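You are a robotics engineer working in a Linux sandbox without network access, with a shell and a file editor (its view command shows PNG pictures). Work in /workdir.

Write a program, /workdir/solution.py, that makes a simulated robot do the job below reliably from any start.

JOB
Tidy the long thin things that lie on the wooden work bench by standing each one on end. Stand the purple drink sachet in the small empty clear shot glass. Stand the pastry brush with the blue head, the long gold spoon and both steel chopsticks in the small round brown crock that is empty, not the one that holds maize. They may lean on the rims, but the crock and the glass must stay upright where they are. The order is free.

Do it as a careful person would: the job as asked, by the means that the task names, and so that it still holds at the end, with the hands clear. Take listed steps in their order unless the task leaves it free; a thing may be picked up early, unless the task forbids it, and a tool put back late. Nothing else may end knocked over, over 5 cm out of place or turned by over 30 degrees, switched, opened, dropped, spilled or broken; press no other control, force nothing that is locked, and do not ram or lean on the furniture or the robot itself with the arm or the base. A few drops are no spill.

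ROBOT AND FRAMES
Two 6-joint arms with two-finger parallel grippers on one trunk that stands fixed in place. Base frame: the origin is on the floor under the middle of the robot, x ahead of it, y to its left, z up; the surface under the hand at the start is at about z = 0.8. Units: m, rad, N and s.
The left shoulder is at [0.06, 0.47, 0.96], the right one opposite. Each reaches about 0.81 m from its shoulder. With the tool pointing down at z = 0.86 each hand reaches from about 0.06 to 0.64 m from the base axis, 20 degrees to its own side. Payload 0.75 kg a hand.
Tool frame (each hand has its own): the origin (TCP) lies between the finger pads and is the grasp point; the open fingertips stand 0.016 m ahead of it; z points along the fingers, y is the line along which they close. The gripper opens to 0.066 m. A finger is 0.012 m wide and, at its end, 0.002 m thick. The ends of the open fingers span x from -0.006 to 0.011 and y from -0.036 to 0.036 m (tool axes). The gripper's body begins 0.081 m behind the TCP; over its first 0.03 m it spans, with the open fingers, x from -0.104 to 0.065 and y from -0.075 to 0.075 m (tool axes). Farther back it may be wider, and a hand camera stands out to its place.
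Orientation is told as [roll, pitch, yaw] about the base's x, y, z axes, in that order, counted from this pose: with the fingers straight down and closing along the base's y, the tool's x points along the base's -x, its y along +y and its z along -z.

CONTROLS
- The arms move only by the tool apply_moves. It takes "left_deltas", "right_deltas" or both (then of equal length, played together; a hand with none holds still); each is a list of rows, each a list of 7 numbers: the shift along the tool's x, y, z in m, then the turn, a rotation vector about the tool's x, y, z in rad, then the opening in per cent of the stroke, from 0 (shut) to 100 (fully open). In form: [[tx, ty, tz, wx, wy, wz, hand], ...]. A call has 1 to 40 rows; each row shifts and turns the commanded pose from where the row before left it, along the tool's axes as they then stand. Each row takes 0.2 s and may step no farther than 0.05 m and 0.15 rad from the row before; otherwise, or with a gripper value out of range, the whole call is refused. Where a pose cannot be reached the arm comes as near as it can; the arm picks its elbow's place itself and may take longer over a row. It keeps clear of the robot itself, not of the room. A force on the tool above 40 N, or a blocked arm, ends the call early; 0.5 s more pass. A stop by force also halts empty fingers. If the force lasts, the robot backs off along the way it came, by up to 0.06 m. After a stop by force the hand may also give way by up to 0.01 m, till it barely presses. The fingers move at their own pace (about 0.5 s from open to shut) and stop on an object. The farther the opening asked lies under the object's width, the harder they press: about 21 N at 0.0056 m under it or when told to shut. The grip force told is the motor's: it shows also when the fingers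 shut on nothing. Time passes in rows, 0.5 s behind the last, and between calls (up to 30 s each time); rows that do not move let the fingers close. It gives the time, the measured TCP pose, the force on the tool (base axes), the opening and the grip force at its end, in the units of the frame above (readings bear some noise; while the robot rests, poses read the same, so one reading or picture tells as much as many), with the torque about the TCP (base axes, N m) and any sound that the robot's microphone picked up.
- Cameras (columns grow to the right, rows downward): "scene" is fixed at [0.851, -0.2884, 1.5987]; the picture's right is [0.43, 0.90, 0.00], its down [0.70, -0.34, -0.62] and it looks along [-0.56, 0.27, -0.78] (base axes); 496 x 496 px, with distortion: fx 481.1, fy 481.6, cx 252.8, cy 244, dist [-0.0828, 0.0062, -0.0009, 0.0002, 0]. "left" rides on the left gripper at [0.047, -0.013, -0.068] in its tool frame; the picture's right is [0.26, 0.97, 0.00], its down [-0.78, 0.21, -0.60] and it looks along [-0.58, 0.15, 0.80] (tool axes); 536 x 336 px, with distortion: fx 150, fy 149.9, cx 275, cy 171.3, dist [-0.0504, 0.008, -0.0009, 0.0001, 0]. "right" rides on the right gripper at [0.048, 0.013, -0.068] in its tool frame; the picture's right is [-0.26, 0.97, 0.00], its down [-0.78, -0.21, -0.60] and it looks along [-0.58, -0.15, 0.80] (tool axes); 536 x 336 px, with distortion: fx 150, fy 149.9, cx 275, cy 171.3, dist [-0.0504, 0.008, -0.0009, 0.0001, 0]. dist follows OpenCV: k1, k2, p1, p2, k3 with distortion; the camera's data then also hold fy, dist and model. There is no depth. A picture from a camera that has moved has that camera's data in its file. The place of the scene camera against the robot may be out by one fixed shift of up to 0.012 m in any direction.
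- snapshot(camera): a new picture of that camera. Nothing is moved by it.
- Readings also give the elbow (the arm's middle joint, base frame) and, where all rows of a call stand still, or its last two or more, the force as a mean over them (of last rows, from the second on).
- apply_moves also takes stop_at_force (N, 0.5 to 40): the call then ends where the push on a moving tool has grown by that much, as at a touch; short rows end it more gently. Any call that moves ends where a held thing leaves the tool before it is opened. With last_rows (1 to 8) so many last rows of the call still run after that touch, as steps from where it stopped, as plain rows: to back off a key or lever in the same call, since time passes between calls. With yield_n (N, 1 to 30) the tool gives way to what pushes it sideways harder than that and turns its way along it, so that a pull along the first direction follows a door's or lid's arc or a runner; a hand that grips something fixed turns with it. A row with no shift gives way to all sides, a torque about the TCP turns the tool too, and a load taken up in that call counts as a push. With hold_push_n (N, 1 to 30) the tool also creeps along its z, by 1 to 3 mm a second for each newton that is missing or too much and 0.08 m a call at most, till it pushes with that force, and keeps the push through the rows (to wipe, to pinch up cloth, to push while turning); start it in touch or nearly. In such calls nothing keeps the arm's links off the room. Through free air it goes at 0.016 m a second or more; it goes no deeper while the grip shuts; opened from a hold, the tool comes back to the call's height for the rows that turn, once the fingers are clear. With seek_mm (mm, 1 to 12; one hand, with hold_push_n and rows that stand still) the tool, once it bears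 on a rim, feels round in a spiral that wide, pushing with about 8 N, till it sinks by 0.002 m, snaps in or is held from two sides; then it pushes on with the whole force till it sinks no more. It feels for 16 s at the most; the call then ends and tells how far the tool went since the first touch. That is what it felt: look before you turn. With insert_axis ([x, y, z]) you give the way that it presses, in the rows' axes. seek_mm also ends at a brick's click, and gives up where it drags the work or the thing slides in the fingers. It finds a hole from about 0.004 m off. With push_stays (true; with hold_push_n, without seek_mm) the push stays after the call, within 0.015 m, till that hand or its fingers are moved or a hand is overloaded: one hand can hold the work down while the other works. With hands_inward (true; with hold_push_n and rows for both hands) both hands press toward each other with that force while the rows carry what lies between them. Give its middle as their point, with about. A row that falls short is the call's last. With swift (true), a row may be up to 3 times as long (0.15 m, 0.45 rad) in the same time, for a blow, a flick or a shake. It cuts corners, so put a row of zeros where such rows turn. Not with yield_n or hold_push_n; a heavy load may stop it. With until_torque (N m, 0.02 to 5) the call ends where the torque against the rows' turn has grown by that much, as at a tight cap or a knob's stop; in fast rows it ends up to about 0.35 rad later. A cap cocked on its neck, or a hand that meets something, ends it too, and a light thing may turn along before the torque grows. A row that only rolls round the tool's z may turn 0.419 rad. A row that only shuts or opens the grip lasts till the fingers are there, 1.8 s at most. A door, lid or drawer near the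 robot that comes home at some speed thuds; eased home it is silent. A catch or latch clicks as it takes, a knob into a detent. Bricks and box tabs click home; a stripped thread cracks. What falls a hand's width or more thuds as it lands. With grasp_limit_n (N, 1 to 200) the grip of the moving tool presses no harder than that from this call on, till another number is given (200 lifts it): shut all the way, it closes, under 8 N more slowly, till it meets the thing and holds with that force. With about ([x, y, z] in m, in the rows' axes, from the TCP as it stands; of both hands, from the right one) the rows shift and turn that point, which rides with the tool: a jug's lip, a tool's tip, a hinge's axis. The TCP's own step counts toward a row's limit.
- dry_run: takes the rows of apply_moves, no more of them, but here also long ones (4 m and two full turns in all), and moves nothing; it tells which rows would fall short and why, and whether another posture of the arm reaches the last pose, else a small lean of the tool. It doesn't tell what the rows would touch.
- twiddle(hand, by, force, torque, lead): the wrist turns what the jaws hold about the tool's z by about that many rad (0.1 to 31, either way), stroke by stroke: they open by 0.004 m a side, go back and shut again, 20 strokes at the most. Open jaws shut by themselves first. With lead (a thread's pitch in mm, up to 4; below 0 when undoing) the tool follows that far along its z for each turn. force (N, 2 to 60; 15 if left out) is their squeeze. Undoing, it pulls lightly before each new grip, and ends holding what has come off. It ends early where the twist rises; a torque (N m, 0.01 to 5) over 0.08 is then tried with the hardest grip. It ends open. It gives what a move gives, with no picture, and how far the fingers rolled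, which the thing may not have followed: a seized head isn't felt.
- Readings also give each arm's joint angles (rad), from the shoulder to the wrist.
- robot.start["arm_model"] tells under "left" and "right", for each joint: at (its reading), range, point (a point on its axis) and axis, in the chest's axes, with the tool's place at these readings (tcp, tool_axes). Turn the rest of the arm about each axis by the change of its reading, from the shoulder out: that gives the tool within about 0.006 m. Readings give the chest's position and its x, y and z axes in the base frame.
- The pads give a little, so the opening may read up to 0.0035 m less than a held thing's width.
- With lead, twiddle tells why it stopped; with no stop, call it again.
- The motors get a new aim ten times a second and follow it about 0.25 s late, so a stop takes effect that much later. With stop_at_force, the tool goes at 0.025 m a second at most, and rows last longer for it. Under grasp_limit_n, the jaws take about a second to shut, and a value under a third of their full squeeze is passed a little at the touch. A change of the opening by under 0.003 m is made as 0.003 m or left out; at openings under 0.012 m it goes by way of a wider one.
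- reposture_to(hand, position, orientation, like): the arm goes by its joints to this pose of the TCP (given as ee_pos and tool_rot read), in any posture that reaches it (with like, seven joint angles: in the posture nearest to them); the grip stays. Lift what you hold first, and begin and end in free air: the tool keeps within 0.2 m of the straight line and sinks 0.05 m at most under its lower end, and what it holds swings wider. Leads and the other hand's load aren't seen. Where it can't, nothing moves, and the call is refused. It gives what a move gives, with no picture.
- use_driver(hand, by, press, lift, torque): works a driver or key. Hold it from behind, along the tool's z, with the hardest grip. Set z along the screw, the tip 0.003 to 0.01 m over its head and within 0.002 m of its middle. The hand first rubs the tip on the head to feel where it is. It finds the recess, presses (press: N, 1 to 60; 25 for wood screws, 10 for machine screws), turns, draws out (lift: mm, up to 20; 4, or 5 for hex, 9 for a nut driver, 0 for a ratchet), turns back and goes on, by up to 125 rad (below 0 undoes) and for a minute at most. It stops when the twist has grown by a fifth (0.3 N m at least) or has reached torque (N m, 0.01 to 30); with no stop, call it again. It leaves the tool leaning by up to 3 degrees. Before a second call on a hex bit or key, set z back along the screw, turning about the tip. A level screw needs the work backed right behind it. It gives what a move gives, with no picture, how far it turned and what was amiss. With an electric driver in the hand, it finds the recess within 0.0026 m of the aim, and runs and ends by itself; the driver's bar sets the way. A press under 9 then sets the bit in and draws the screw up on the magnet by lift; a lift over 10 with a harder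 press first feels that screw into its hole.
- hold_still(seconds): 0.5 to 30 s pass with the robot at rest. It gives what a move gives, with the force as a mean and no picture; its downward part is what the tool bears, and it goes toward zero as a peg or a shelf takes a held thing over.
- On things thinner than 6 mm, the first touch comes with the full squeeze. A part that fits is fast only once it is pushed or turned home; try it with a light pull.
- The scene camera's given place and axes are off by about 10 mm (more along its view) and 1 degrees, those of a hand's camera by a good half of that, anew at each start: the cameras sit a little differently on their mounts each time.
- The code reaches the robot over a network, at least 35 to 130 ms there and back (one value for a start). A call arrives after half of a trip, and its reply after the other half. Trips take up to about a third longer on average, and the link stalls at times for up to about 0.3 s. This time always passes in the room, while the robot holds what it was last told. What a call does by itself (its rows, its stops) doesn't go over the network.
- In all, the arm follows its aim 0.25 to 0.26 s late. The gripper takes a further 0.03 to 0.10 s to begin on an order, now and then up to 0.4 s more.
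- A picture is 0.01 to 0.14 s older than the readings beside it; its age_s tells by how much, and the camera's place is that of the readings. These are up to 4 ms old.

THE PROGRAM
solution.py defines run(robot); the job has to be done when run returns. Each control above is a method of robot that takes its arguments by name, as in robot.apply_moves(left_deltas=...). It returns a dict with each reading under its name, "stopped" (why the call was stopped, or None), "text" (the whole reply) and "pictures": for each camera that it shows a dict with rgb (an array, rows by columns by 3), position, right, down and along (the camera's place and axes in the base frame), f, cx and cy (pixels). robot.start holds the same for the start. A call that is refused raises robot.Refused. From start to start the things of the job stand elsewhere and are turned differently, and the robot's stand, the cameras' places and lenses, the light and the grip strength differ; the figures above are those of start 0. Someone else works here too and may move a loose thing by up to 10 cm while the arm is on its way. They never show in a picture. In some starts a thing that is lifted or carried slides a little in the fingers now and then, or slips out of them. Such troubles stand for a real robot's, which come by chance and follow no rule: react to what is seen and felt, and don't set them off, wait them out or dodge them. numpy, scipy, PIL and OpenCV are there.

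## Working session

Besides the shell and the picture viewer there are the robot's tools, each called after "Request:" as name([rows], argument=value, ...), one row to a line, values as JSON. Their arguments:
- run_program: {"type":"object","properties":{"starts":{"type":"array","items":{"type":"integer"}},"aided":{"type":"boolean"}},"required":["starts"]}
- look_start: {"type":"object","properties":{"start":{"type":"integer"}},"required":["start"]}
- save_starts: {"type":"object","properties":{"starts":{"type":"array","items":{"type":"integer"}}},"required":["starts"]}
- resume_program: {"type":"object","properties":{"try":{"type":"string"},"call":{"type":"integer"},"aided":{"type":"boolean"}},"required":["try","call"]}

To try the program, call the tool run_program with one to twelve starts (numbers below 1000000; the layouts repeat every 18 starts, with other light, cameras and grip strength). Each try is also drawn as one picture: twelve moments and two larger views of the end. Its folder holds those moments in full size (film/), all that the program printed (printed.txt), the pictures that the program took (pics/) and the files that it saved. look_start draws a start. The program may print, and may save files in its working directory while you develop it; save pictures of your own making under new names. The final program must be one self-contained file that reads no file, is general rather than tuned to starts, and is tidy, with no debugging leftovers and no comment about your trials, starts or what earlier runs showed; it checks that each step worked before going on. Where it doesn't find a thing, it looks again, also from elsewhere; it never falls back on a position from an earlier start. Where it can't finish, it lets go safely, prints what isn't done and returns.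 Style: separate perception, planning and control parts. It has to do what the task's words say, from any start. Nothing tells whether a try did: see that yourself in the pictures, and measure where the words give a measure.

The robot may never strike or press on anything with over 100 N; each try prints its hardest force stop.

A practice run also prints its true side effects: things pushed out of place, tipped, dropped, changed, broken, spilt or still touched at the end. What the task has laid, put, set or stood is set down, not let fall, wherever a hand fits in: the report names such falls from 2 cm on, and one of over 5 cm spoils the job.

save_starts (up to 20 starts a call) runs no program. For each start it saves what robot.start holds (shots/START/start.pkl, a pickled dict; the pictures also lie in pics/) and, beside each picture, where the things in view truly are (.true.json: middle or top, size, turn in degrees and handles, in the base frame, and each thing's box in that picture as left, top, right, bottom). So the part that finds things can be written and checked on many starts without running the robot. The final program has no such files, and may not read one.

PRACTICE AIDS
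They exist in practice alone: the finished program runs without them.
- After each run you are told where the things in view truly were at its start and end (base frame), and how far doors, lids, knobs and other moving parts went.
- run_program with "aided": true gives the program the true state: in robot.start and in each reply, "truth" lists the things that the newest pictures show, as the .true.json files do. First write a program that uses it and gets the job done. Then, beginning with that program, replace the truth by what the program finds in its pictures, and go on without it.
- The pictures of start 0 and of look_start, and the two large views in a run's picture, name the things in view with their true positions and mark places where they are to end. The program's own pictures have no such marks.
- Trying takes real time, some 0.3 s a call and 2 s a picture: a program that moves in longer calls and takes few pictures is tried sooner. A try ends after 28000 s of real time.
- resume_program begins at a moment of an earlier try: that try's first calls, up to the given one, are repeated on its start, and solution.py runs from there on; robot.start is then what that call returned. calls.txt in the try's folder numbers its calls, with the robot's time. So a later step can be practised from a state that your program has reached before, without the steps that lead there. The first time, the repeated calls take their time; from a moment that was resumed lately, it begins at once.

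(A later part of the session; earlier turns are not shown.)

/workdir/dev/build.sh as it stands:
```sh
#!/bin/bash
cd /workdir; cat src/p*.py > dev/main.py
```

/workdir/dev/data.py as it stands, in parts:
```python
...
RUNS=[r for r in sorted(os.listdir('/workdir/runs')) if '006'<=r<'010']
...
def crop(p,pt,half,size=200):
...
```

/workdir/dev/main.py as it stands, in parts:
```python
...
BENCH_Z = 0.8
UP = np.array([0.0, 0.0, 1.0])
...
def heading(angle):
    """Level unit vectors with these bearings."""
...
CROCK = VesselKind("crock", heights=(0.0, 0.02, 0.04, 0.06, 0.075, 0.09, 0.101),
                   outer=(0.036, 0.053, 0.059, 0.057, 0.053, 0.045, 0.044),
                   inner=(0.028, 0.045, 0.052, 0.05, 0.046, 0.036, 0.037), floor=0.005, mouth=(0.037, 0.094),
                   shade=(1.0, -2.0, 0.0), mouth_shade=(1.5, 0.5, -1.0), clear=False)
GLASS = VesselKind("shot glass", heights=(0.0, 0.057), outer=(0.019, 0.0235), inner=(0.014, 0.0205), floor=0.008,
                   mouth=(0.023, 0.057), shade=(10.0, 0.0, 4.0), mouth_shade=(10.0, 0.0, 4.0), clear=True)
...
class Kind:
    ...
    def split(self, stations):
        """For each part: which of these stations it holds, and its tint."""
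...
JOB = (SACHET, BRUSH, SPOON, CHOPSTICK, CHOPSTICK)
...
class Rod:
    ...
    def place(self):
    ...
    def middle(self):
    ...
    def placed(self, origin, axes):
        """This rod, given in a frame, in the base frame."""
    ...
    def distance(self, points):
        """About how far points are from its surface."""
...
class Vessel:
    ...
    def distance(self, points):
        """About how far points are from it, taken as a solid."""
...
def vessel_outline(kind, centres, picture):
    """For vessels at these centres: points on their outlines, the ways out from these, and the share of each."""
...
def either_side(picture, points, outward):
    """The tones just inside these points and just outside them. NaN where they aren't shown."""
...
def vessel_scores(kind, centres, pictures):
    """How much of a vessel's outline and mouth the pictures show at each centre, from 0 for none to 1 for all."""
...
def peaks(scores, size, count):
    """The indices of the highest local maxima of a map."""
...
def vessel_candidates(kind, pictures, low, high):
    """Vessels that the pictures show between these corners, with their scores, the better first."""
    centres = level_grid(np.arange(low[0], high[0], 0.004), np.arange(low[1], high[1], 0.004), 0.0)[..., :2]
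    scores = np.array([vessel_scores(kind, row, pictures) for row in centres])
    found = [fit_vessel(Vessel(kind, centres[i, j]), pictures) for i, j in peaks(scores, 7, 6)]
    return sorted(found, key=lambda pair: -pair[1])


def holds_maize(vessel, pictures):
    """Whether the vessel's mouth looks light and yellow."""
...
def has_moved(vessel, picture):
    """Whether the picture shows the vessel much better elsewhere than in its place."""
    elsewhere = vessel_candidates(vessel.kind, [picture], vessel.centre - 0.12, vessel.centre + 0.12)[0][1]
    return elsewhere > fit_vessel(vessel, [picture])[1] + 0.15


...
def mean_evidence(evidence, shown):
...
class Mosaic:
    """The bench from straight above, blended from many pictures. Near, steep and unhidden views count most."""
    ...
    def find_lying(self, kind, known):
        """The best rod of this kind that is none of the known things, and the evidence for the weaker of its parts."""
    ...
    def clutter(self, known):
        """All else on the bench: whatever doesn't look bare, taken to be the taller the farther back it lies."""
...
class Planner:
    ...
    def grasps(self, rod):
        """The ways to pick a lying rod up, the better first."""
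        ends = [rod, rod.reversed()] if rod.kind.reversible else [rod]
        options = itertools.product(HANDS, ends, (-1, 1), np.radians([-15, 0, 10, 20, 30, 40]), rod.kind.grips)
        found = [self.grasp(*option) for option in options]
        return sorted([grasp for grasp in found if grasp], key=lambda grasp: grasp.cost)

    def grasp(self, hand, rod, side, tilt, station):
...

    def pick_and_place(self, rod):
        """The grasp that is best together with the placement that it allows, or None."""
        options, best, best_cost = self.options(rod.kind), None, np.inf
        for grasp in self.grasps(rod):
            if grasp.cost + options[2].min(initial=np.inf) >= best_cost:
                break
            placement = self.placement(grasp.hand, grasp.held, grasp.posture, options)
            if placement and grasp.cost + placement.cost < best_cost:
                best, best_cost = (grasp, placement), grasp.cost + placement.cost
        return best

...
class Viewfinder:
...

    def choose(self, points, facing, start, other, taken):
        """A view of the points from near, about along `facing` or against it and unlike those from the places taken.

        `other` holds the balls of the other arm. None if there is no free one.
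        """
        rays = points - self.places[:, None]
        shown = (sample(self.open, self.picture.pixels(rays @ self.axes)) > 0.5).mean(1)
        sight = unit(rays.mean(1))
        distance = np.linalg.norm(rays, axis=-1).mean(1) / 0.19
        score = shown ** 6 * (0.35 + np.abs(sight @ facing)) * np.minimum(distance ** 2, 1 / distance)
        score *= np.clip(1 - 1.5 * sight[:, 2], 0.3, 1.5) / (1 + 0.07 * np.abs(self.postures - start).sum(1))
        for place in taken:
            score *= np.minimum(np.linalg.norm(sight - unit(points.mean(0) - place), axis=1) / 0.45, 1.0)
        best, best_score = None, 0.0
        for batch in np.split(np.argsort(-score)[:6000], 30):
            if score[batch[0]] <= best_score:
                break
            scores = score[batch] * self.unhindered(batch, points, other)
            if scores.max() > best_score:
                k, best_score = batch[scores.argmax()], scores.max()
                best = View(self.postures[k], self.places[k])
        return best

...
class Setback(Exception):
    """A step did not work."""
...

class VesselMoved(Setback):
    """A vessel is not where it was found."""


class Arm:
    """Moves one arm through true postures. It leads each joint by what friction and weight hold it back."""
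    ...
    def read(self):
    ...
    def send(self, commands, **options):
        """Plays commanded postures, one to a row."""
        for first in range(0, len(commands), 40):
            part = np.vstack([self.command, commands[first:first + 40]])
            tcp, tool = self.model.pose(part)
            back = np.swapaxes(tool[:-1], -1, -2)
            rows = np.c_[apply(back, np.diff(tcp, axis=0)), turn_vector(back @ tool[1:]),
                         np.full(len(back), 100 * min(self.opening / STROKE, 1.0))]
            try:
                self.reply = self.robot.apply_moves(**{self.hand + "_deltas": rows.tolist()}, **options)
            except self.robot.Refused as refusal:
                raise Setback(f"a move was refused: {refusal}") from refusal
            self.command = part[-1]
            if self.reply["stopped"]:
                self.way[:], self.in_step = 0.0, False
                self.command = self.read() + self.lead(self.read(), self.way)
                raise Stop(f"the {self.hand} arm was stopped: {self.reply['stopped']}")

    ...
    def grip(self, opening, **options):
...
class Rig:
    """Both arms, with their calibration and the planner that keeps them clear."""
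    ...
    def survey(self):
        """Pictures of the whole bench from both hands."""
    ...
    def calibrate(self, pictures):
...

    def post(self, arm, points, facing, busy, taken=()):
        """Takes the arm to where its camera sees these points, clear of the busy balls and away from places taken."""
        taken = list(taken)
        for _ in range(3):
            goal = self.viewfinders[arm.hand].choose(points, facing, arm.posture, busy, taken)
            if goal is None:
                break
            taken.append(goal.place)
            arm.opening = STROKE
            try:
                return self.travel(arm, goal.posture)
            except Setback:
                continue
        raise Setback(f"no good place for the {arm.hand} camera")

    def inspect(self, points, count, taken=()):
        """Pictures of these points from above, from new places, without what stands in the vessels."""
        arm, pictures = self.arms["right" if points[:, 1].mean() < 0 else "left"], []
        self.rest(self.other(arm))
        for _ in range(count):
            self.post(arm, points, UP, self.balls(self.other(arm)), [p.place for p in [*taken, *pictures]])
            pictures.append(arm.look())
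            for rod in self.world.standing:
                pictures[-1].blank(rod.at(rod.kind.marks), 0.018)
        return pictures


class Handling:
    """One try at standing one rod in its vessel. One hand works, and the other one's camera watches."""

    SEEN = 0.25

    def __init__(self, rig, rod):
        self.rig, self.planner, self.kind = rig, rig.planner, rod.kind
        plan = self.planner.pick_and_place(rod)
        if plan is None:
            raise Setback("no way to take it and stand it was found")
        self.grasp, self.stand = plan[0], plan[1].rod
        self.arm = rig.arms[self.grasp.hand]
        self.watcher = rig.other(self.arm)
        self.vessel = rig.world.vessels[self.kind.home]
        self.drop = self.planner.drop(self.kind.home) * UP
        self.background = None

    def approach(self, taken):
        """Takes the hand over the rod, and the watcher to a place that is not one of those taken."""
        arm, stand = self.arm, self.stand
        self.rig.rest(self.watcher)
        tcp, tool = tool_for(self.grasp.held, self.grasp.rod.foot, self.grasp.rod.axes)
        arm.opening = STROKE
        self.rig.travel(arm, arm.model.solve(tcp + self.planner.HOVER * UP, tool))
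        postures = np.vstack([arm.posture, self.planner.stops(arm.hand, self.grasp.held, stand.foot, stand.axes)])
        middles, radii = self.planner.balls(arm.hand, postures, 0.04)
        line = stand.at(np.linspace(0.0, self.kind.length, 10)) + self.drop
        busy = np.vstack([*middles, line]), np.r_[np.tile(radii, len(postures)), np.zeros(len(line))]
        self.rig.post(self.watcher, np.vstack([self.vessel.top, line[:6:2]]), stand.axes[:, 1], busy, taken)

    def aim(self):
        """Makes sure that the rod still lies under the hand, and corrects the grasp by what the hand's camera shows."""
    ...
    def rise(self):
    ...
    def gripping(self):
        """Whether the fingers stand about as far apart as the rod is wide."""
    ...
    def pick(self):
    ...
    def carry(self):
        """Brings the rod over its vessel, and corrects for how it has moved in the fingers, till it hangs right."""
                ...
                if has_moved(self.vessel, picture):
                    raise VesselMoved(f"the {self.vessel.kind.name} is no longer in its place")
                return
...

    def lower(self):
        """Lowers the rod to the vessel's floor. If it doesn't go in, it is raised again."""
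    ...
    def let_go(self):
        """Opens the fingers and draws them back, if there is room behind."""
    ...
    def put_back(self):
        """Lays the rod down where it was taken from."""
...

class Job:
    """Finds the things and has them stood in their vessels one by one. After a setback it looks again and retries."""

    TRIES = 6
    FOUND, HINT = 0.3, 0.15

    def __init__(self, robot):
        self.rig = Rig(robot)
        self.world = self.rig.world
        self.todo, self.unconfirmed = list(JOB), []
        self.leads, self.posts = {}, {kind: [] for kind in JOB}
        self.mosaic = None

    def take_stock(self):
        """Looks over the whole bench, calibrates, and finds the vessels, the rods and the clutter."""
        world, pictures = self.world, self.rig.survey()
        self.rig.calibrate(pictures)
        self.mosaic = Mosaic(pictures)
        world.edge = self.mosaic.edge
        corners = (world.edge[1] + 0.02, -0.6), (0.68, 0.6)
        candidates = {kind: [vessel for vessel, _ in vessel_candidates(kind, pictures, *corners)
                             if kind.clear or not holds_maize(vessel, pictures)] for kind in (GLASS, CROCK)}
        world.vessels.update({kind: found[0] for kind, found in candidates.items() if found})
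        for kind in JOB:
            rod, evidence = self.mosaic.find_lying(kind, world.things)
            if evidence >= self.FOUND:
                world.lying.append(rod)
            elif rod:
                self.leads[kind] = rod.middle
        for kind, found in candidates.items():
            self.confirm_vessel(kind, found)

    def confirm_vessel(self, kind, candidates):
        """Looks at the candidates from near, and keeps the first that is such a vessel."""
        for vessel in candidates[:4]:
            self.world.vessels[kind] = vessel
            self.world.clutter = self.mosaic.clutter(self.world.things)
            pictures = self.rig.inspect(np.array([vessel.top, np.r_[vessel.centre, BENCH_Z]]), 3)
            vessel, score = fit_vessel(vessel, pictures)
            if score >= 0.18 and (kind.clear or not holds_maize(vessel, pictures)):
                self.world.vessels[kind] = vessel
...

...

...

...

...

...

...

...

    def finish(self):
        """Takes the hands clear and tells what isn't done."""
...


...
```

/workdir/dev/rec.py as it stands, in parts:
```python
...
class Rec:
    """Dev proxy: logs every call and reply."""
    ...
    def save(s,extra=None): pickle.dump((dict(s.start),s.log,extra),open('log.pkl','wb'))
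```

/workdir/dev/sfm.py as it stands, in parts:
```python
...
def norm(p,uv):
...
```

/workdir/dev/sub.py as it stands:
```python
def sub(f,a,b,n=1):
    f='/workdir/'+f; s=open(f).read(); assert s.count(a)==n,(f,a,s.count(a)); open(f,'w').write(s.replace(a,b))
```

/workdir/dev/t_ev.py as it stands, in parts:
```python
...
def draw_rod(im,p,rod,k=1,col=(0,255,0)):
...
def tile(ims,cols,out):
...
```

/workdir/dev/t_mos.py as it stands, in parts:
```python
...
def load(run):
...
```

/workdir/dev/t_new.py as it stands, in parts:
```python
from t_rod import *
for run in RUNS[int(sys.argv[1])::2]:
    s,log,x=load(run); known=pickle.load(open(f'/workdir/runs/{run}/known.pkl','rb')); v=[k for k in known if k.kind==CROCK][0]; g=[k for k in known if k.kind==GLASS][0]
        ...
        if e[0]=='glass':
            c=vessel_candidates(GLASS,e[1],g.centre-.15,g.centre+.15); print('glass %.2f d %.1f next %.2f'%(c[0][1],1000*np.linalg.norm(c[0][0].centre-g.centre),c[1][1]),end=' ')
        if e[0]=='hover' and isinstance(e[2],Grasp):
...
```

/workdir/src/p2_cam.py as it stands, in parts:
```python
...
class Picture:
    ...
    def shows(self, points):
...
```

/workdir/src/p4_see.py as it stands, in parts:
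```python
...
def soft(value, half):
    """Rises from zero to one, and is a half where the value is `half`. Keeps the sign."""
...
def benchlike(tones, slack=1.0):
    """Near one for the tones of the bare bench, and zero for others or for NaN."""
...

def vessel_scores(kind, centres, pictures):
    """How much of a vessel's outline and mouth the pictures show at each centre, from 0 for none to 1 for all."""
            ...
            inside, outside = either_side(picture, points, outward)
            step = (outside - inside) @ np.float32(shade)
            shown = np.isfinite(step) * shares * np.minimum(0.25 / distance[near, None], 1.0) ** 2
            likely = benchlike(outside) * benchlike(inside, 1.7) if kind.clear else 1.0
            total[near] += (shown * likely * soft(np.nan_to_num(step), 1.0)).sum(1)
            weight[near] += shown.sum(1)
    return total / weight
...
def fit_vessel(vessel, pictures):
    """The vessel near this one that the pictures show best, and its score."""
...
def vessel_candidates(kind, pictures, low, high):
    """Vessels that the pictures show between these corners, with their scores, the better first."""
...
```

```bash
cd /workdir/dev; grep -h MOVED ../runs/00[89]*/printed.txt | cut -c1-150 | head -12; sed -i "s/x\['ev'\]/x.get('ev',[])/" t_new.py; python3 t_new.py 0 > /tmp/a & python3 t_new.py 1 > /tmp/b; wait; cat /tmp/a /tmp/b
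```

```text
   MOVED 84 pastry brush [10. -3.  0.] 0.0
   MOVED 85 pastry brush [ 41. -16.   0.] 0.0
   down 1.3 [ 2. -0.  1.]/[-1.  0.]    MOVED 175 pastry brush [ 1. -4.  1.] -8.0
   MOVED 175 long spoon [ 0. -4.  2.] 4.0
   down 3.1 [-0.  4.  0.]/[-0.  0.]    MOVED 163 long spoon [11. 14. -1.] -33.0
   MOVED 115 long spoon [25. 53.  0.] -1.0
   MOVED 116 long spoon [10. 21.  0.] 1.0
   MOVED 127 long spoon [  79. -151.  -22.] 23.0
   MOVED 106 long spoon [102. -13.   0.] 6.0
   MOVED 204 steel chopstick [-255.  -32. -800.] -35.0
   MOVED 204 steel chopstick [ 122.  114. -406.] 35.0
start0   yellow 0.00 
start0   yellow 0.00 glass 0.15 d 190.7 next 0.12 glass 0.25 d 1.0 next 0.11 start1   yellow 0.00 
start101 yellow 0.00 glass 0.16 d 115.8 next 0.15 Traceback (most recent call last):
  File "/workdir/dev/t_new.py", line 11, in <module>
    r=min([k for k in known if k.kind==e[2].rod.kind],key=lambda k:np.linalg.norm(k.middle-e[2].rod.middle))
                               ^^^^^^^^^^^^^^^^^^^^^
  File "<string>", line 19, in __eq__
AttributeError: 'Kind' object has no attribute 'parts'. Did you mean: 'marks'?
Traceback (most recent call last):
  File "/workdir/dev/t_new.py", line 11, in <module>
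    r=min([k for k in known if k.kind==e[2].rod.kind],key=lambda k:np.linalg.norm(k.middle-e[2].rod.middle))
                               ^^^^^^^^^^^^^^^^^^^^^
  File "<string>", line 19, in __eq__
AttributeError: 'Kind' object has no attribute 'parts'. Did you mean: 'marks'?
```

```bash
cd /workdir/dev; sed -i "s/k.kind==e\[2\].rod.kind\]/k.kind.name==e[2].rod.kind.name]/; s/print('glass %.2f d %.1f next %.2f'%(c\[0\]\[1\]/print('glass(%d) true %.2f best %.2f d %.1f next %.2f'%(len(e[1]),fit_vessel(g,e[1])[1],c[0][1]/; s/RUNS\[int/RUNS[3:][int/" t_new.py; python3 t_new.py 0 > /tmp/a & python3 t_new.py 1 > /tmp/b; wait; cat /tmp/a /tmp/b
```

```text
start101 yellow 0.00 glass(2) true 0.12 best 0.16 d 115.8 next 0.15 | 0.61/0.03 +2.6 
start103 yellow 0.00 
start105 yellow 0.00 glass(2) true 0.16 best 0.11 d 150.3 next 0.11 | 0.51/0.00 +1.6 
start107 yellow 0.00 glass(2) true 0.07 best 0.16 d 133.6 next 0.12 | 0.64/0.01 +1.3 | 0.65/0.17 +0.2 | 0.77/0.04 -0.8 | 0.63/0.00 +0.8 | 0.60/0.00 +0.3 
start109 yellow 0.00 glass(2) true 0.10 best 0.16 d 102.0 next 0.12 | 0.62/0.01 +2.1 | 0.61/0.14 -0.2 | 0.59/0.07 -0.6 | 0.65/0.00 +0.4 | 0.67/0.01 -0.2 
start111 yellow 0.00 glass(2) true 0.07 best 0.14 d 75.4 next 0.12 | 0.59/0.01 -0.7 | 0.63/0.14 +0.4 | 0.62/0.12 +0.5 | 0.64/0.00 +0.1 | 0.75/0.00 -0.1 
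start113 yellow 0.00 glass(2) true 0.11 best 0.14 d 100.5 next 0.12 | 0.62/0.02 +0.5 | 0.61/0.13 -1.2 | 0.05/0.04 -13.6 | 0.17/0.08 -0.6 | 0.80/0.03 +0.8 | 0.01/0.02 +11.1 | 0.65/0.01 -2.9 | 0.64/0.01 -1.1 | 0.64/0.03 -2.5 
start102 yellow 0.00 glass(2) true 0.18 best 0.18 d 2.1 next 0.11 | 0.52/0.01 -0.6 
start104 yellow 0.00 glass(2) true 0.04 best 0.14 d 119.9 next 0.12 | 0.48/0.04 +0.2 
start106 yellow 0.00 glass(2) true 0.21 best 0.21 d 3.0 next 0.11 | 0.44/0.02 +1.1 
start108 yellow 0.00 glass(2) true 0.12 best 0.12 d 82.7 next 0.12 | 0.45/0.03 +1.6 | 0.58/0.18 +0.7 | 0.19/0.14 -2.9 | 0.69/0.10 -1.7 | 0.63/0.01 -0.3 | 0.70/0.01 +1.9 
start110 yellow 0.00 glass(2) true 0.11 best 0.21 d 134.8 next 0.12 | 0.57/0.00 +1.0 | 0.55/0.27 -0.7 | 0.04/0.04 -18.9 | 0.00/0.00 -17.1 | 0.74/0.00 +0.4 | 0.63/0.00 -0.5 
start112 yellow 0.00 glass(2) true 0.13 best 0.15 d 95.9 next 0.14 | 0.49/0.00 +1.3 | 0.62/0.15 +0.6 | 0.70/0.05 -0.2 | 0.13/0.09 -19.0 | 0.51/0.00 +0.7 | 0.00/0.00 +0.0 
start114 yellow 0.00 glass(2) true 0.07 best 0.12 d 62.5 next 0.11 | 0.49/0.03 -3.1 | 0.56/0.17 -0.7 | 0.64/0.06 -0.5 | 0.66/0.00 -0.4 | 0.67/0.02 -0.2 
```

```bash
cd /workdir/dev; rm -f ../pics/a.png; python3 - <<'E'
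from t_rod import *
ims=[]
for run in ['009_start107','009_start111','008_start104','009_start114','008_start101','009_start113']:
    s,log,x=load(run); known=pickle.load(open(f'/workdir/runs/{run}/known.pkl','rb')); g=[k for k in known if k.kind==GLASS][0]
    e=[e for e in x['ev'] if e[0]=='glass'][0]; c=np.r_[g.centre,.828]
    ps=e[1]+sorted([p for p in x['pics'] if p.shows(c[None])[0]],key=lambda p:np.linalg.norm(p.place-c))[:4]
    print(run,[('%.2f %.2f'%(np.linalg.norm(p.place-c),2*vessel_scores(GLASS,g.centre[None],[p])[0])) for p in ps])
    ims+=[crop(p,c,.055,160) for p in ps]
s,log,x=load('009_start112'); h=[e for e in x['ev'] if e[0]=='hover'][-1]; im=h[1][0].rgb.copy(); draw_rod(im,h[1][0],h[2].rod); ims+=[im[:,100:436][::2,::2]]
known=pickle.load(open(f'/workdir/runs/009_start112/known.pkl','rb')); print([k.kind.name for k in known],h[2].rod.middle.round(3).tolist())
tile(ims,6,'/workdir/pics/a.png')
E
```

```text
009_start107 ['0.19 0.09', '0.19 -0.02', '0.26 0.25', '0.30 0.42', '0.31 0.26', '0.32 0.48']
009_start111 ['0.19 -0.03', '0.19 -0.16', '0.25 0.48', '0.30 0.34', '0.30 0.42', '0.33 0.30']
008_start104 ['0.19 -0.03', '0.20 0.02', '0.25 0.22', '0.29 0.44', '0.33 0.40', '0.34 0.36']
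009_start114 ['0.19 0.05', '0.18 0.18', '0.29 0.44', '0.29 0.04', '0.33 0.34', '0.33 0.30']
008_start101 ['0.19 0.02', '0.21 0.11', '0.28 0.47', '0.32 0.26', '0.32 0.36', '0.33 0.33']
009_start113 ['0.21 0.08', '0.35 0.10', '0.32 0.31', '0.32 0.23', '0.36 0.26', '0.37 0.12']
['crock', 'shot glass', 'drink sachet', 'pastry brush', 'long spoon', 'steel chopstick'] [0.392, 0.186, 0.802]
```

View /workdir/pics/a.png

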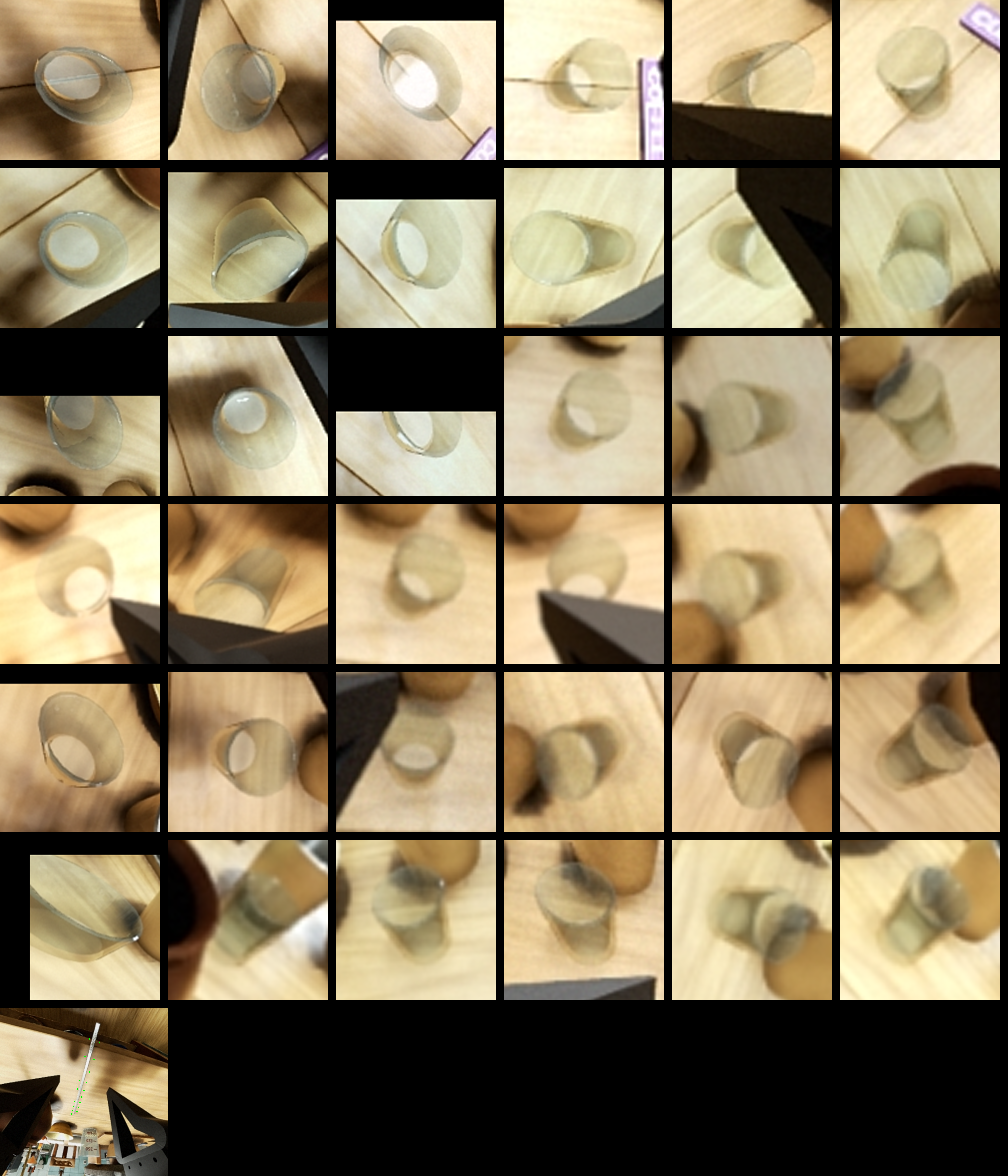

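```bash
cd /workdir/dev; python3 - <<'E'
from t_rod import *
np.set_printoptions(precision=3,suppress=True)
R=[]
for run in RUNS[3:]:
    s,log,x=load(run); known=pickle.load(open(f'/workdir/runs/{run}/known.pkl','rb')); g=[k for k in known if k.kind==GLASS][0]
    c=np.r_[g.centre,.828]
    for p in x['pics']+[p for e in x['ev'] if e[0]=='glass' for p in e[1]]:
        d=np.linalg.norm(p.place-c)
        if d<.36:
            P,O,_=vessel_outline(GLASS,g.centre[None],p); i,o=either_side(p,P,O); ok=np.isfinite(i+o).all(-1)
            R.append(np.c_[o[ok],(o-i)[ok],np.full(ok.sum(),d)])
R=np.vstack(R)
for near in(1,0):
  for a,b in((-2,-1),(-1,-.7),(-.7,-.45),(-.45,-.25),(-.25,-.1),(-.1,.05),(.05,.5)):
    m=(R[:,0]>a)&(R[:,0]<=b)&((R[:,6]<.23)==near); print(near,a,b,m.sum(),'out',np.median(R[m,:3],0),'step',np.median(R[m,3:6],0),'iqr',np.subtract(*np.percentile(R[m,3:6],[75,25],axis=0)))
E
```

```text
1 -2 -1 20 out [-1.116 +0.444 -0.447] step [-0.443 +0.357 -0.432] iqr [+0.381 +0.118 +0.244]
1 -1 -0.7 53 out [-0.79  +0.318 -0.324] step [-0.321 +0.305 -0.442] iqr [+0.274 +0.105 +0.215]
1 -0.7 -0.45 78 out [-0.564 +0.253 -0.163] step [-0.127 +0.133 -0.177] iqr [+0.196 +0.171 +0.316]
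1 -0.45 -0.25 95 out [-0.338 +0.156 -0.11 ] step [-0.062 +0.136 -0.149] iqr [+0.152 +0.151 +0.248]
1 -0.25 -0.1 140 out [-0.166 +0.058 -0.012] step [+0.035 +0.053 -0.046] iqr [+0.116 +0.112 +0.186]
1 -0.1 0.05 241 out [-0.008 -0.013 +0.098] step [+0.061 +0.025 -0.014] iqr [+0.092 +0.094 +0.14 ]
1 0.05 0.5 274 out [+0.139 -0.101 +0.22 ] step [+0.059 +0.015 +0.015] iqr [+0.068 +0.047 +0.058]
0 -2 -1 91 out [-1.318 +0.509 -0.699] step [-0.679 +0.401 -0.576] iqr [+0.333 +0.134 +0.279]
0 -1 -0.7 79 out [-0.819 +0.414 -0.578] step [-0.219 +0.274 -0.409] iqr [+0.241 +0.101 +0.174]
0 -0.7 -0.45 134 out [-0.551 +0.381 -0.559] step [-0.038 +0.204 -0.332] iqr [+0.183 +0.099 +0.135]
0 -0.45 -0.25 134 out [-0.352 +0.22  -0.277] step [-0.048 +0.139 -0.166] iqr [+0.182 +0.092 +0.177]
0 -0.25 -0.1 302 out [-0.146 +0.1   -0.168] step [+0.057 +0.028 +0.049] iqr [+0.145 +0.113 +0.204]
0 -0.1 0.05 2295 out [-0.006 +0.005 -0.001] step [+0.093 -0.024 +0.104] iqr [+0.084 +0.079 +0.146]
0 0.05 0.5 619 out [+0.072 -0.078 +0.152] step [+0.096 -0.025 +0.078] iqr [+0.087 +0.084 +0.12 ]
```

```bash
cd /workdir; cp src/p4_see.py /tmp/p4_old.py; python3 - <<'E'
import sys; sys.path.insert(0,'dev')
from sub import sub
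sub('src/p4_see.py','''            step = (outside - inside) @ np.float32(shade)
            shown = np.isfinite(step) * shares * np.minimum(0.25 / distance[near, None], 1.0) ** 2
            likely = benchlike(outside) * benchlike(inside, 1.7) if kind.clear else 1.0
            total[near] += (shown * likely * soft(np.nan_to_num(step), 1.0)).sum(1)
''','''            match = veil_likeness(inside, outside) if kind.clear else soft((outside - inside) @ np.float32(shade), 1.0)
            shown = np.isfinite(match) * shares * np.minimum(0.25 / distance[near, None], 1.0) ** 2
            total[near] += (shown * np.nan_to_num(match)).sum(1)
''')
sub('src/p4_see.py','''def vessel_scores(''','''def veil_likeness(inside, outside):
    """Near one where the tones step as at the edge of clear glass, which dims what is light and greys what is dark."""
    steps = ((-0.6, -0.1, 0.04, 0.09), (0.4, 0.18, 0.04, -0.01), (-0.55, -0.25, 0.0, 0.08))
    expected = np.stack([np.interp(outside[..., 0], (-1.2, -0.5, -0.17, -0.03), row) for row in steps], -1) * [1, 1, 0.6]
    step = (outside - inside) * [1, 1, 0.6]
    likeness = 2 * (step * expected).sum(-1) / ((step ** 2).sum(-1) + (expected ** 2).sum(-1) + 0.002)
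    return likeness * np.abs(likeness)


def vessel_scores(''')
E
sh dev/build.sh; cd dev; cat > t_gl2.py <<'E'
from t_rod import *
for run in RUNS[3:][int(sys.argv[1])::2]:
    s,log,x=load(run); known=pickle.load(open(f'/workdir/runs/{run}/known.pkl','rb')); g=[k for k in known if k.kind.name==GLASS.name][0]; g=Vessel(GLASS,g.centre); t=time.time()
    def rep(ps,lo,hi):
        c=vessel_candidates(GLASS,ps,lo,hi); f,sc=fit_vessel(g,ps); o=[k for k in c if np.linalg.norm(k[0].centre-g.centre)>.01][0]
        return 'true %.2f d %.1f false %.2f (%.2f,%.2f) |'%(sc,1000*np.linalg.norm(f.centre-g.centre),o[1],*o[0].centre)
    print(run[4:],rep(x['pics'],(.32,-.6),(.68,.6)),*[rep(e[1],g.centre-.15,g.centre+.15) for e in x['ev'] if e[0]=='glass'],'%.0fs'%(time.time()-t),flush=True)
E
python3 t_gl2.py 0 > /tmp/a & python3 t_gl2.py 1 > /tmp/b; wait; cat /tmp/a /tmp/b
```

```text
start101 true 0.31 d 2.0 false 0.21 (0.66,-0.14) | true 0.23 d 1.3 false 0.21 (0.67,-0.13) | 7s
start103 true 0.29 d 0.2 false 0.23 (0.67,-0.04) | 6s
start105 true 0.30 d 1.6 false 0.21 (0.61,0.55) | true 0.26 d 1.4 false 0.15 (0.63,0.00) | 6s
start107 true 0.27 d 1.5 false 0.22 (0.61,0.26) | true 0.22 d 2.5 false 0.21 (0.65,-0.08) | 6s
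start109 true 0.32 d 1.2 false 0.21 (0.62,0.26) | true 0.21 d 1.4 false 0.20 (0.72,-0.04) | 7s
start111 true 0.28 d 0.7 false 0.22 (0.61,0.52) | true 0.20 d 1.1 false 0.19 (0.67,-0.14) | 7s
start113 true 0.29 d 2.1 false 0.21 (0.68,0.33) | true 0.26 d 2.0 false 0.16 (0.68,0.12) | 7s
start102 true 0.23 d 2.7 false 0.19 (0.61,0.27) | true 0.24 d 1.2 false 0.16 (0.68,-0.28) | 7s
start104 true 0.32 d 0.5 false 0.20 (0.61,0.21) | true 0.29 d 0.5 false 0.22 (0.50,-0.13) | 7s
start106 true 0.19 d 0.7 false 0.20 (0.61,0.52) | true 0.24 d 1.1 false 0.16 (0.66,-0.14) | 6s
start108 true 0.26 d 0.8 false 0.20 (0.64,0.06) | true 0.23 d 3.5 false 0.13 (0.61,0.05) | 6s
start110 true 0.30 d 0.2 false 0.20 (0.61,0.55) | true 0.25 d 2.8 false 0.24 (0.65,-0.09) | 7s
start112 true 0.25 d 0.9 false 0.21 (0.67,-0.08) | true 0.29 d 2.9 false 0.19 (0.52,-0.10) | 6s
start114 true 0.31 d 0.7 false 0.19 (0.67,-0.13) | true 0.21 d 0.9 false 0.18 (0.66,0.07) | 7s
```

```bash
cd /workdir; python3 - <<'E'
import sys; sys.path.insert(0,'dev')
from sub import sub
sub('src/p4_see.py','''    return likeness * np.abs(likeness)
''','''    shadow = np.minimum(outside[..., :1], 0.0) * [0.7, -0.4, 0.4]
    return likeness * np.abs(likeness) * benchlike(outside - shadow) * benchlike(inside - [-0.12, 0.02, -0.1], 0.8)
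''')
E
sh dev/build.sh; cd dev; python3 t_gl2.py 0 > /tmp/a & python3 t_gl2.py 1 > /tmp/b; wait; cat /tmp/a /tmp/b
```

```text
start101 true 0.17 d 3.3 false 0.10 (0.49,-0.50) | true 0.07 d 3.1 false 0.12 (0.51,-0.02) | 8s
start103 true 0.14 d 0.3 false 0.09 (0.36,-0.25) | 8s
start105 true 0.20 d 1.8 false 0.11 (0.45,0.50) | true 0.06 d 2.1 false 0.10 (0.63,-0.09) | 8s
start107 true 0.18 d 2.5 false 0.12 (0.61,0.26) | true 0.06 d 3.6 false 0.14 (0.65,-0.08) | 7s
start109 true 0.17 d 5.3 false 0.10 (0.47,0.41) | true 0.08 d 3.2 false 0.13 (0.48,0.05) | 8s
start111 true 0.18 d 2.6 false 0.09 (0.62,0.21) | true 0.06 d 7.7 false 0.10 (0.53,-0.20) | 8s
start113 true 0.14 d 3.9 false 0.11 (0.65,0.33) | true 0.10 d 2.9 false 0.12 (0.50,0.22) | 7s
start102 true 0.12 d 4.1 false 0.10 (0.61,0.27) | true 0.11 d 3.6 false 0.11 (0.54,-0.14) | 8s
start104 true 0.19 d 2.6 false 0.11 (0.61,0.21) | true 0.03 d 2.4 false 0.12 (0.49,-0.03) | 8s
start106 true 0.14 d 0.7 false 0.09 (0.62,0.21) | true 0.11 d 3.2 false 0.10 (0.54,-0.20) | 8s
start108 true 0.17 d 1.8 false 0.09 (0.60,0.27) | true 0.06 d 2.0 false 0.10 (0.51,-0.02) | 8s
start110 true 0.20 d 0.2 false 0.12 (0.61,0.25) | true 0.11 d 3.2 false 0.16 (0.65,-0.08) | 8s
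start112 true 0.22 d 1.0 false 0.11 (0.61,0.26) | true 0.14 d 0.6 false 0.15 (0.52,-0.10) | 8s
start114 true 0.19 d 0.9 false 0.10 (0.62,-0.01) | true 0.08 d 1.2 false 0.07 (0.54,0.03) | 7s
```

```bash
cd /workdir/dev; cat > t_gl3.py <<'E'
from t_rod import *
import main
def like(i,o):
    steps = ((-0.6, -0.1, 0.04, 0.09), (0.4, 0.18, 0.04, -0.01), (-0.55, -0.25, 0.0, 0.08))
    e = np.stack([np.interp(o[..., 0], (-1.2, -0.5, -0.17, -0.03), row) for row in steps], -1) * [1, 1, 0.6]
    s = (o - i) * [1, 1, 0.6]
    l = 2 * (s * e).sum(-1) / ((s ** 2).sum(-1) + (e ** 2).sum(-1) + 0.002); return l*np.abs(l)
def sh(o): return benchlike(o-np.minimum(o[..., :1], 0.0) * [0.7, -0.4, 0.4])
old=lambda i,o:benchlike(o)*benchlike(i,1.7)*soft((o-i)@np.float32([10,0,4]),1.)
def mix(i,o):
    lit=np.clip((o[...,0]+.35)/.2,0,1); return lit*old(i,o)+(1-lit)*like(i,o)*sh(o)*benchlike(i,1.7)
V=dict(old=old,gate=lambda i,o:like(i,o)*sh(o)*benchlike(i,1.7),mix=mix,
  pen=lambda i,o:mix(i,o)-.15*(1-benchlike(i,1.7)),
  tight=lambda i,o:like(i,o)*sh(o)*benchlike(i,1.7)-.1*(1-benchlike(i,1.3)))
for run in RUNS[3:][int(sys.argv[1])::2]:
    s,log,x=load(run); known=pickle.load(open(f'/workdir/runs/{run}/known.pkl','rb')); g=[k for k in known if k.kind.name==GLASS.name][0]; g=Vessel(GLASS,g.centre); t=time.time()
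    def rep(ps,lo,hi):
        c=vessel_candidates(GLASS,ps,lo,hi); f,sc=fit_vessel(g,ps); o=[k for k in c if np.linalg.norm(k[0].centre-g.centre)>.01][0]
        return '%2.0f/%2.0f(%.0f)'%(100*sc,100*o[1],1000*np.linalg.norm(f.centre-g.centre))
    print(run[9:],end=' ')
    for k,f in V.items():
        main.veil_likeness=f; print('|',k,rep(x['pics'],(.32,-.6),(.68,.6)),*[rep(e[1],g.centre-.15,g.centre+.15) for e in x['ev'] if e[0]=='glass'],end=' ')
    print(flush=True)
E
python3 t_gl3.py 0 > /tmp/a & python3 t_gl3.py 1 > /tmp/b; wait; cat /tmp/a /tmp/b
```

```text
101 | old 28/11(0) 12/16(3) | gate 21/11(3) 12/14(3) | mix 32/14(0) 14/17(3) | pen 28/10(1) 12/14(3) | tight 18/10(3) 11/12(2) 
103 | old 23/11(0) | gate 21/13(0) | mix 27/14(0) | pen 25/10(0) | tight 19/ 9(0) 
105 | old 28/11(0) 16/11(1) | gate 23/13(2) 18/10(1) | mix 29/14(0) 18/13(1) | pen 27/10(0) 18/10(1) | tight 20/11(2) 18/ 8(1) 
107 | old 28/14(0)  7/16(7) | gate 22/15(2) 11/17(3) | mix 28/16(0)  9/20(1) | pen 27/12(0)  7/19(1) | tight 20/12(2)  9/16(3) 
109 | old 24/12(0) 10/16(2) | gate 23/12(2) 11/13(1) | mix 29/14(2) 13/20(0) | pen 27/10(2) 12/18(0) | tight 20/ 9(2)  9/13(0) 
111 | old 29/11(0)  7/14(2) | gate 21/12(1)  9/13(10) | mix 30/14(0)  8/14(2) | pen 29/12(0)  6/12(2) | tight 19/ 9(1)  5/10(8) 
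113 | old 20/17(0) 11/14(1) | gate 17/13(4) 12/13(2) | mix 21/18(0) 14/14(1) | pen 17/13(0) 10/10(1) | tight 13/10(4)  8/13(2) 
102 | old 22/11(0) 18/11(2) | gate 14/13(3) 20/13(1) | mix 23/16(1) 22/12(1) | pen 19/12(1) 20/11(1) | tight 11/10(3) 18/12(1) 
104 | old 28/12(0)  4/14(12) | gate 22/14(2) 12/13(1) | mix 29/16(0)  8/16(0) | pen 27/13(1)  5/11(7) | tight 19/11(2)  8/11(1) 
106 | old 23/12(0) 21/11(3) | gate 17/11(1) 19/11(1) | mix 24/13(0) 23/12(1) | pen 22/ 9(0) 23/10(1) | tight 15/ 7(1) 18/ 9(1) 
108 | old 30/14(0) 12/12(2) | gate 22/13(1) 10/10(4) | mix 30/14(1) 13/12(3) | pen 29/10(1) 11/11(3) | tight 20/ 9(1)  7/ 9(4) 
110 | old 29/12(0) 11/21(4) | gate 26/14(0) 16/19(3) | mix 29/17(0) 15/24(2) | pen 27/13(0) 14/23(2) | tight 24/11(0) 14/19(2) 
112 | old 29/14(0) 13/15(4) | gate 24/14(1) 24/18(1) | mix 28/16(0) 23/16(0) | pen 27/12(0) 22/11(1) | tight 23/11(1) 22/16(1) 
114 | old 24/12(0)  7/12(1) | gate 22/12(1) 14/ 9(2) | mix 27/15(0) 10/12(2) | pen 24/12(0) 10/ 9(2) | tight 20/ 8(1) 12/ 8(2) 
```

```bash
cd /workdir; cp /tmp/p4_old.py src/p4_see.py; python3 - <<'E'
import sys; sys.path.insert(0,'dev')
from sub import sub
sub('src/p4_see.py','for i, j in peaks(scores, 7, 6)]','for i, j in peaks(scores, int(max(kind.outer) / 0.002), 6)]')
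sub('src/p4_see.py','[1] + 0.15','[1] + 0.22')
sub('src/p6_ctl.py','''class VesselMoved(Setback):
    """A vessel is not where it was found."""


''','')
sub('src/p5_plan.py','''    def choose(self, points, facing, start, other, taken):
        """A view of the points from near, about along''','''    def choose(self, points, facing, reach, start, other, taken):
        """A view of the points from about `reach` away, about along''')
sub('src/p5_plan.py','.mean(1) / 0.19','.mean(1) / reach')
sub('src/p6_ctl.py','def post(self, arm, points, facing, busy, taken=()):','def post(self, arm, points, facing, reach, busy, taken):')
sub('src/p6_ctl.py','choose(points, facing, arm.posture','choose(points, facing, reach, arm.posture')
sub('src/p6_ctl.py','def inspect(self, points, count, taken=()):','def inspect(self, points, count, taken):')
sub('src/p6_ctl.py','self.post(arm, points, UP, self.balls','self.post(arm, points, UP, 0.29, self.balls')
sub('src/p5_plan.py','''    def pick_and_place(self, rod):
        """The grasp that is best together with the placement that it allows, or None."""
        options, best, best_cost = self.options(rod.kind), None, np.inf
        for grasp in self.grasps(rod):
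''','''    def pick_and_place(self, rods):
        """Of all grasps on these rods of one kind: the one that is best together with its placement, or None."""
        options, best, best_cost = self.options(rods[0].kind), None, np.inf
        for grasp in sorted([grasp for rod in rods for grasp in self.grasps(rod)], key=lambda grasp: grasp.cost):
''')
sub('src/p5_plan.py','''        """The ways to pick a lying rod up, the better first."""''','''        """The ways to pick a lying rod up."""''')
sub('src/p5_plan.py','''        found = [self.grasp(*option) for option in options]
        return sorted([grasp for grasp in found if grasp], key=lambda grasp: grasp.cost)
''','''        return filter(None, (self.grasp(*option) for option in options))
''')
s=open('src/p7_job.py').read()
s=s.replace('''    SEEN = 0.25

    def __init__(self, rig, rod):
        self.rig, self.planner, self.kind = rig, rig.planner, rod.kind
        plan = self.planner.pick_and_place(rod)
        if plan is None:
            raise Setback("no way to take it and stand it was found")
        self.grasp, self.stand = plan[0], plan[1].rod
''','''    SEEN = 0.3

    def __init__(self, rig, grasp, stand):
        self.rig, self.planner, self.kind = rig, rig.planner, stand.kind
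        self.grasp, self.stand = grasp, stand
''').replace('stand.axes[:, 1], busy','stand.axes[:, 1], 0.19, busy').replace('raise VesselMoved(','raise Setback(')
s=s[:s.index('class Job:')]+'''class Job:
    """Finds the things and has them stood in their vessels one by one. After a setback it looks again and retries."""

    FOUND, HINT = 0.3, 0.15

    def __init__(self, robot):
        self.rig = Rig(robot)
        self.world = self.rig.world
        self.todo, self.unconfirmed = list(JOB), []
        self.leads, self.posts = {}, {kind: [] for kind in JOB}
        self.mosaic, self.ever_found = None, []

    def take_stock(self):
        """Looks over the whole bench, calibrates, and finds the vessels, the rods and the clutter."""
        world, pictures = self.world, self.rig.survey()
        self.rig.calibrate(pictures)
        self.mosaic = Mosaic(pictures)
        world.edge = self.mosaic.edge
        self.map_clutter()
        for kind in (CROCK, GLASS):
            self.find_vessel(kind, pictures, (world.edge[1] + 0.02, -0.6), (0.68, 0.6))
        for kind in JOB:
            rod, evidence = self.mosaic.find_lying(kind, world.things)
            if evidence >= self.FOUND:
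                world.lying.append(rod)
            elif rod:
                self.leads[kind] = rod.middle
        self.map_clutter()

    def map_clutter(self):
        self.ever_found += [thing for thing in self.world.things if thing not in self.ever_found]
        self.world.clutter = self.mosaic.clutter(self.ever_found)

    def around(self, place, taken=()):
        """Pictures of the bench around a place."""
        x = np.clip(place[0], np.polyval(self.world.edge, place[1]) + 0.08, 0.56)
        middle = np.array([x, np.clip(place[1], -0.52, 0.52), BENCH_Z])
        return self.rig.inspect(middle + 0.11 * heading(np.arange(6) * np.pi / 3), 3, taken)

    def find_vessel(self, kind, pictures, low, high):
        """Finds an empty vessel between these corners. Till one candidate clearly leads, it looks at the best ones again."""
        for again in (0, 1, 0, None):
            found = [(vessel, score) for vessel, score in vessel_candidates(kind, pictures, low, high)
                     if kind.clear or not holds_maize(vessel, pictures)]
            scores = [score for _, score in found] + [0.0, 0.0]
            if scores[0] > (0.14 if again is None else max(0.19, 1.5 * scores[1])):
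                self.world.vessels[kind] = found[0][0]
                return
            if again is not None and again < len(found):
                pictures = pictures + self.around(found[again][0].top, pictures)
        self.world.vessels.pop(kind, None)

    def recheck_vessel(self, kind):
        """Finds a vessel anew, in case that it was moved with all that stands in it."""
        old = self.world.vessels[kind]
        self.find_vessel(kind, self.around(old.top), old.centre - 0.13, old.centre + 0.13)
        shift = self.world.vessels.get(kind, old).top - old.top
        for rod in self.world.standing:
            rod.foot = rod.foot + shift * (rod.kind.home == kind)

    def search(self, kind, places):
        """Looks for a lying rod that isn't known yet, around one place after another. Follows up what it half sees."""
        places, pictures, hints = list(places), [], 2
        while places:
            pictures += self.around(places.pop(0), pictures)
            rod, evidence = Mosaic(pictures, self.world.edge).find_lying(kind, self.world.things)
            if evidence >= self.FOUND:
                self.world.lying.append(rod)
                self.map_clutter()
                return True
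            if evidence >= self.HINT and hints:
                places.insert(0, rod.middle)
                hints -= 1
        return False

    def lying(self, kind):
        """The lying rods of this kind. If none is known, the whole bench is searched, first where one was last seen."""
        if not any(rod.kind == kind for rod in self.world.lying):
            lead = self.leads.get(kind, self.world.vessels[kind.home].top)
            strip = [np.array([np.polyval(self.world.edge, y) + 0.13, y, BENCH_Z]) for y in np.linspace(-0.48, 0.48, 6)]
            self.search(kind, [lead] + sorted(strip, key=lambda place: np.linalg.norm(place - lead)))
        return [rod for rod in self.world.lying if rod.kind == kind]

    def take_up(self, rods):
        """Grips the best placed of these rods. From then on it no longer counts as lying where it was found."""
        plan = self.rig.planner.pick_and_place(rods)
        rod = min(rods, key=lambda rod: np.linalg.norm(rod.middle - plan[0].rod.middle)) if plan else rods[0]
        self.world.lying.remove(rod)
        self.leads[rod.kind] = rod.middle
        if plan is None:
            raise Setback("no way was found to take it and stand it")
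        handling = Handling(self.rig, plan[0], plan[1].rod)
        handling.approach(self.posts[rod.kind])
        handling.aim()
        handling.pick()
        return handling

    def stand_up(self, handling):
        """Stands the gripped rod in its vessel. If that fails, the rod is laid back, or sought where it slipped."""
        kind, arm = handling.kind, handling.arm
        try:
            handling.rise()
            handling.carry()
            handling.lower()
        except Setback:
            arm.grip(0.0)
            if handling.gripping():
                self.posts[kind].append(handling.background.place)
                handling.put_back()
                self.recheck_vessel(kind.home)
                raise
            self.leads[kind] = arm.held.placed(*arm.pose).middle
            handling.let_go()
            standing = handling.standing()
            if standing is None:
                raise
        else:
            handling.let_go()
            standing = handling.standing()
        self.world.standing.append(standing or handling.stand)
        if standing is None:
            if self.search(kind, [handling.vessel.top]):
                self.world.standing.pop()
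                self.recheck_vessel(kind.home)
                raise Setback("it fell out of its vessel")
            self.unconfirmed.append(kind)

    def check_bench(self):
        """Looks around the vessels for rods that have fallen out, and puts these on the list again."""
        for vessel in list(self.world.vessels.values()):
            mosaic = Mosaic(self.around(vessel.top), self.world.edge)
            for kind in dict.fromkeys(kind for kind in JOB if kind.home == vessel.kind and kind not in self.todo):
                rod, evidence = mosaic.find_lying(kind, self.world.things)
                if evidence >= self.HINT and self.search(kind, [rod.middle]):
                    self.todo.append(kind)

    def work(self):
        """Goes through the list in up to three rounds, each with a few tries for a thing and a look at the result."""
        for _ in range(3):
            setbacks = Counter()
            while due := [kind for kind in self.todo if kind.home in self.world.vessels and setbacks[kind] < 4]:
                kind = due[0]
                try:
                    rods = self.lying(kind)
                    if not rods:
                        setbacks[kind] += 4
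                        raise Setback("it was not found on the bench")
                    self.stand_up(self.take_up(rods))
                    self.todo.remove(kind)
                except Setback as setback:
                    print(f"Setback with the {kind.name}: {setback}.")
                    setbacks[kind] += 1
                    if any(arm.held for arm in self.rig.arms.values()):
                        raise
            self.check_bench()
            if not self.todo:
                break

'''+s[s.index('    def finish(self)'):]
open('src/p7_job.py','w').write(s)
E
sh dev/build.sh
cat > dev/spy.py <<'E'
"""Dev wrapper: runs main.run with logging of calls and of the perception's results."""
import main,pickle,time,traceback
from main import *
from rec import Rec
def run(robot):
    rb=Rec(robot); EV=[]; X=dict(ev=EV); t0=time.process_time()
    def spy(owner,name,show):
        f=getattr(owner,name)
        def g(*a,**k):
            r=f(*a,**k)
            txt=show(r,*a,**k)
            if txt: print(txt,end='',flush=True)
            return r
        setattr(owner,name,g)
    def ev(name,*a): EV.append((name,len(rb.log),rb.truth)+a)
    def held(r,held,pose,vessel,pics):
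        ev('held',r,held,pose,vessel,pics); return ' H%.2f,%.0f'%(r[1],1000*np.linalg.norm(r[0].foot-held.foot))
    def standing(r,rod,vessel,pics):
        ev('standing',r,rod,vessel,pics); return ' S%.2f,%.0fdeg'%(r[1],np.degrees(np.arccos(r[0].axes[2,0])))
    def found(r,m,kind,known):
        ev('found',r,m.pictures,kind,list(known)); return ' %s%.2f'%(kind.name.split()[-1][:2],r[1])
    def lying(r,rod,pics,leeway):
        if leeway==0: ev('aim',r,rod,pics); return ' A%.2f'%mean_evidence(*r[1:])
    def cands(r,kind,pics,lo,hi):
        if len(pics)>1: ev('vessel',r,pics); return ' %s%.2f/%.2f'%(kind.name[-5:-3],r[0][1],r[1][1] if len(r)>1 else 0)
    def init(r,h,rig,g,st):
        ev('plan',g,st); X['cal']=rig.calibration; X['clutter']=rig.world.clutter.heights
        return '\n[%d] %s %s%+d t%.0f s%.0f l%.0f'%(len(rb.log),g.rod.kind.name.split()[-1][:5],g.hand[0],-np.sign(g.held.axes[0,0]),np.degrees(np.arcsin(-g.held.axes[2,0])),1000*g.station,np.degrees(np.arccos(st.axes[2,0])))
    spy(main,'fit_held',held); spy(main,'fit_standing',standing); spy(Mosaic,'find_lying',found); spy(main,'fit_lying',lying); spy(main,'vessel_candidates',cands); spy(Handling,'__init__',init)
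    spy(Handling,'pick',lambda r,h:' g%.1f'%(1000*h.arm.gap)); spy(Rig,'calibrate',lambda r,rig,p:(X.update(pics=p),'cal %d'%r)[1])
    try: main.run(rb)
    except Exception: traceback.print_exc()
    finally: print('cpu %.0f'%(time.process_time()-t0)); rb.save(X)
E
cat > solution.py <<'E'
import sys; sys.path.insert(0,'/workdir/dev')
from spy import run
E
python3 -c "import solution"; python3 -m pyflakes dev/main.py 2>/dev/null; df -h /workdir | tail -1; du -sh runs
```

```text
/dev/vda        252G  2.7G   79G   4% /
1.3G	runs
```

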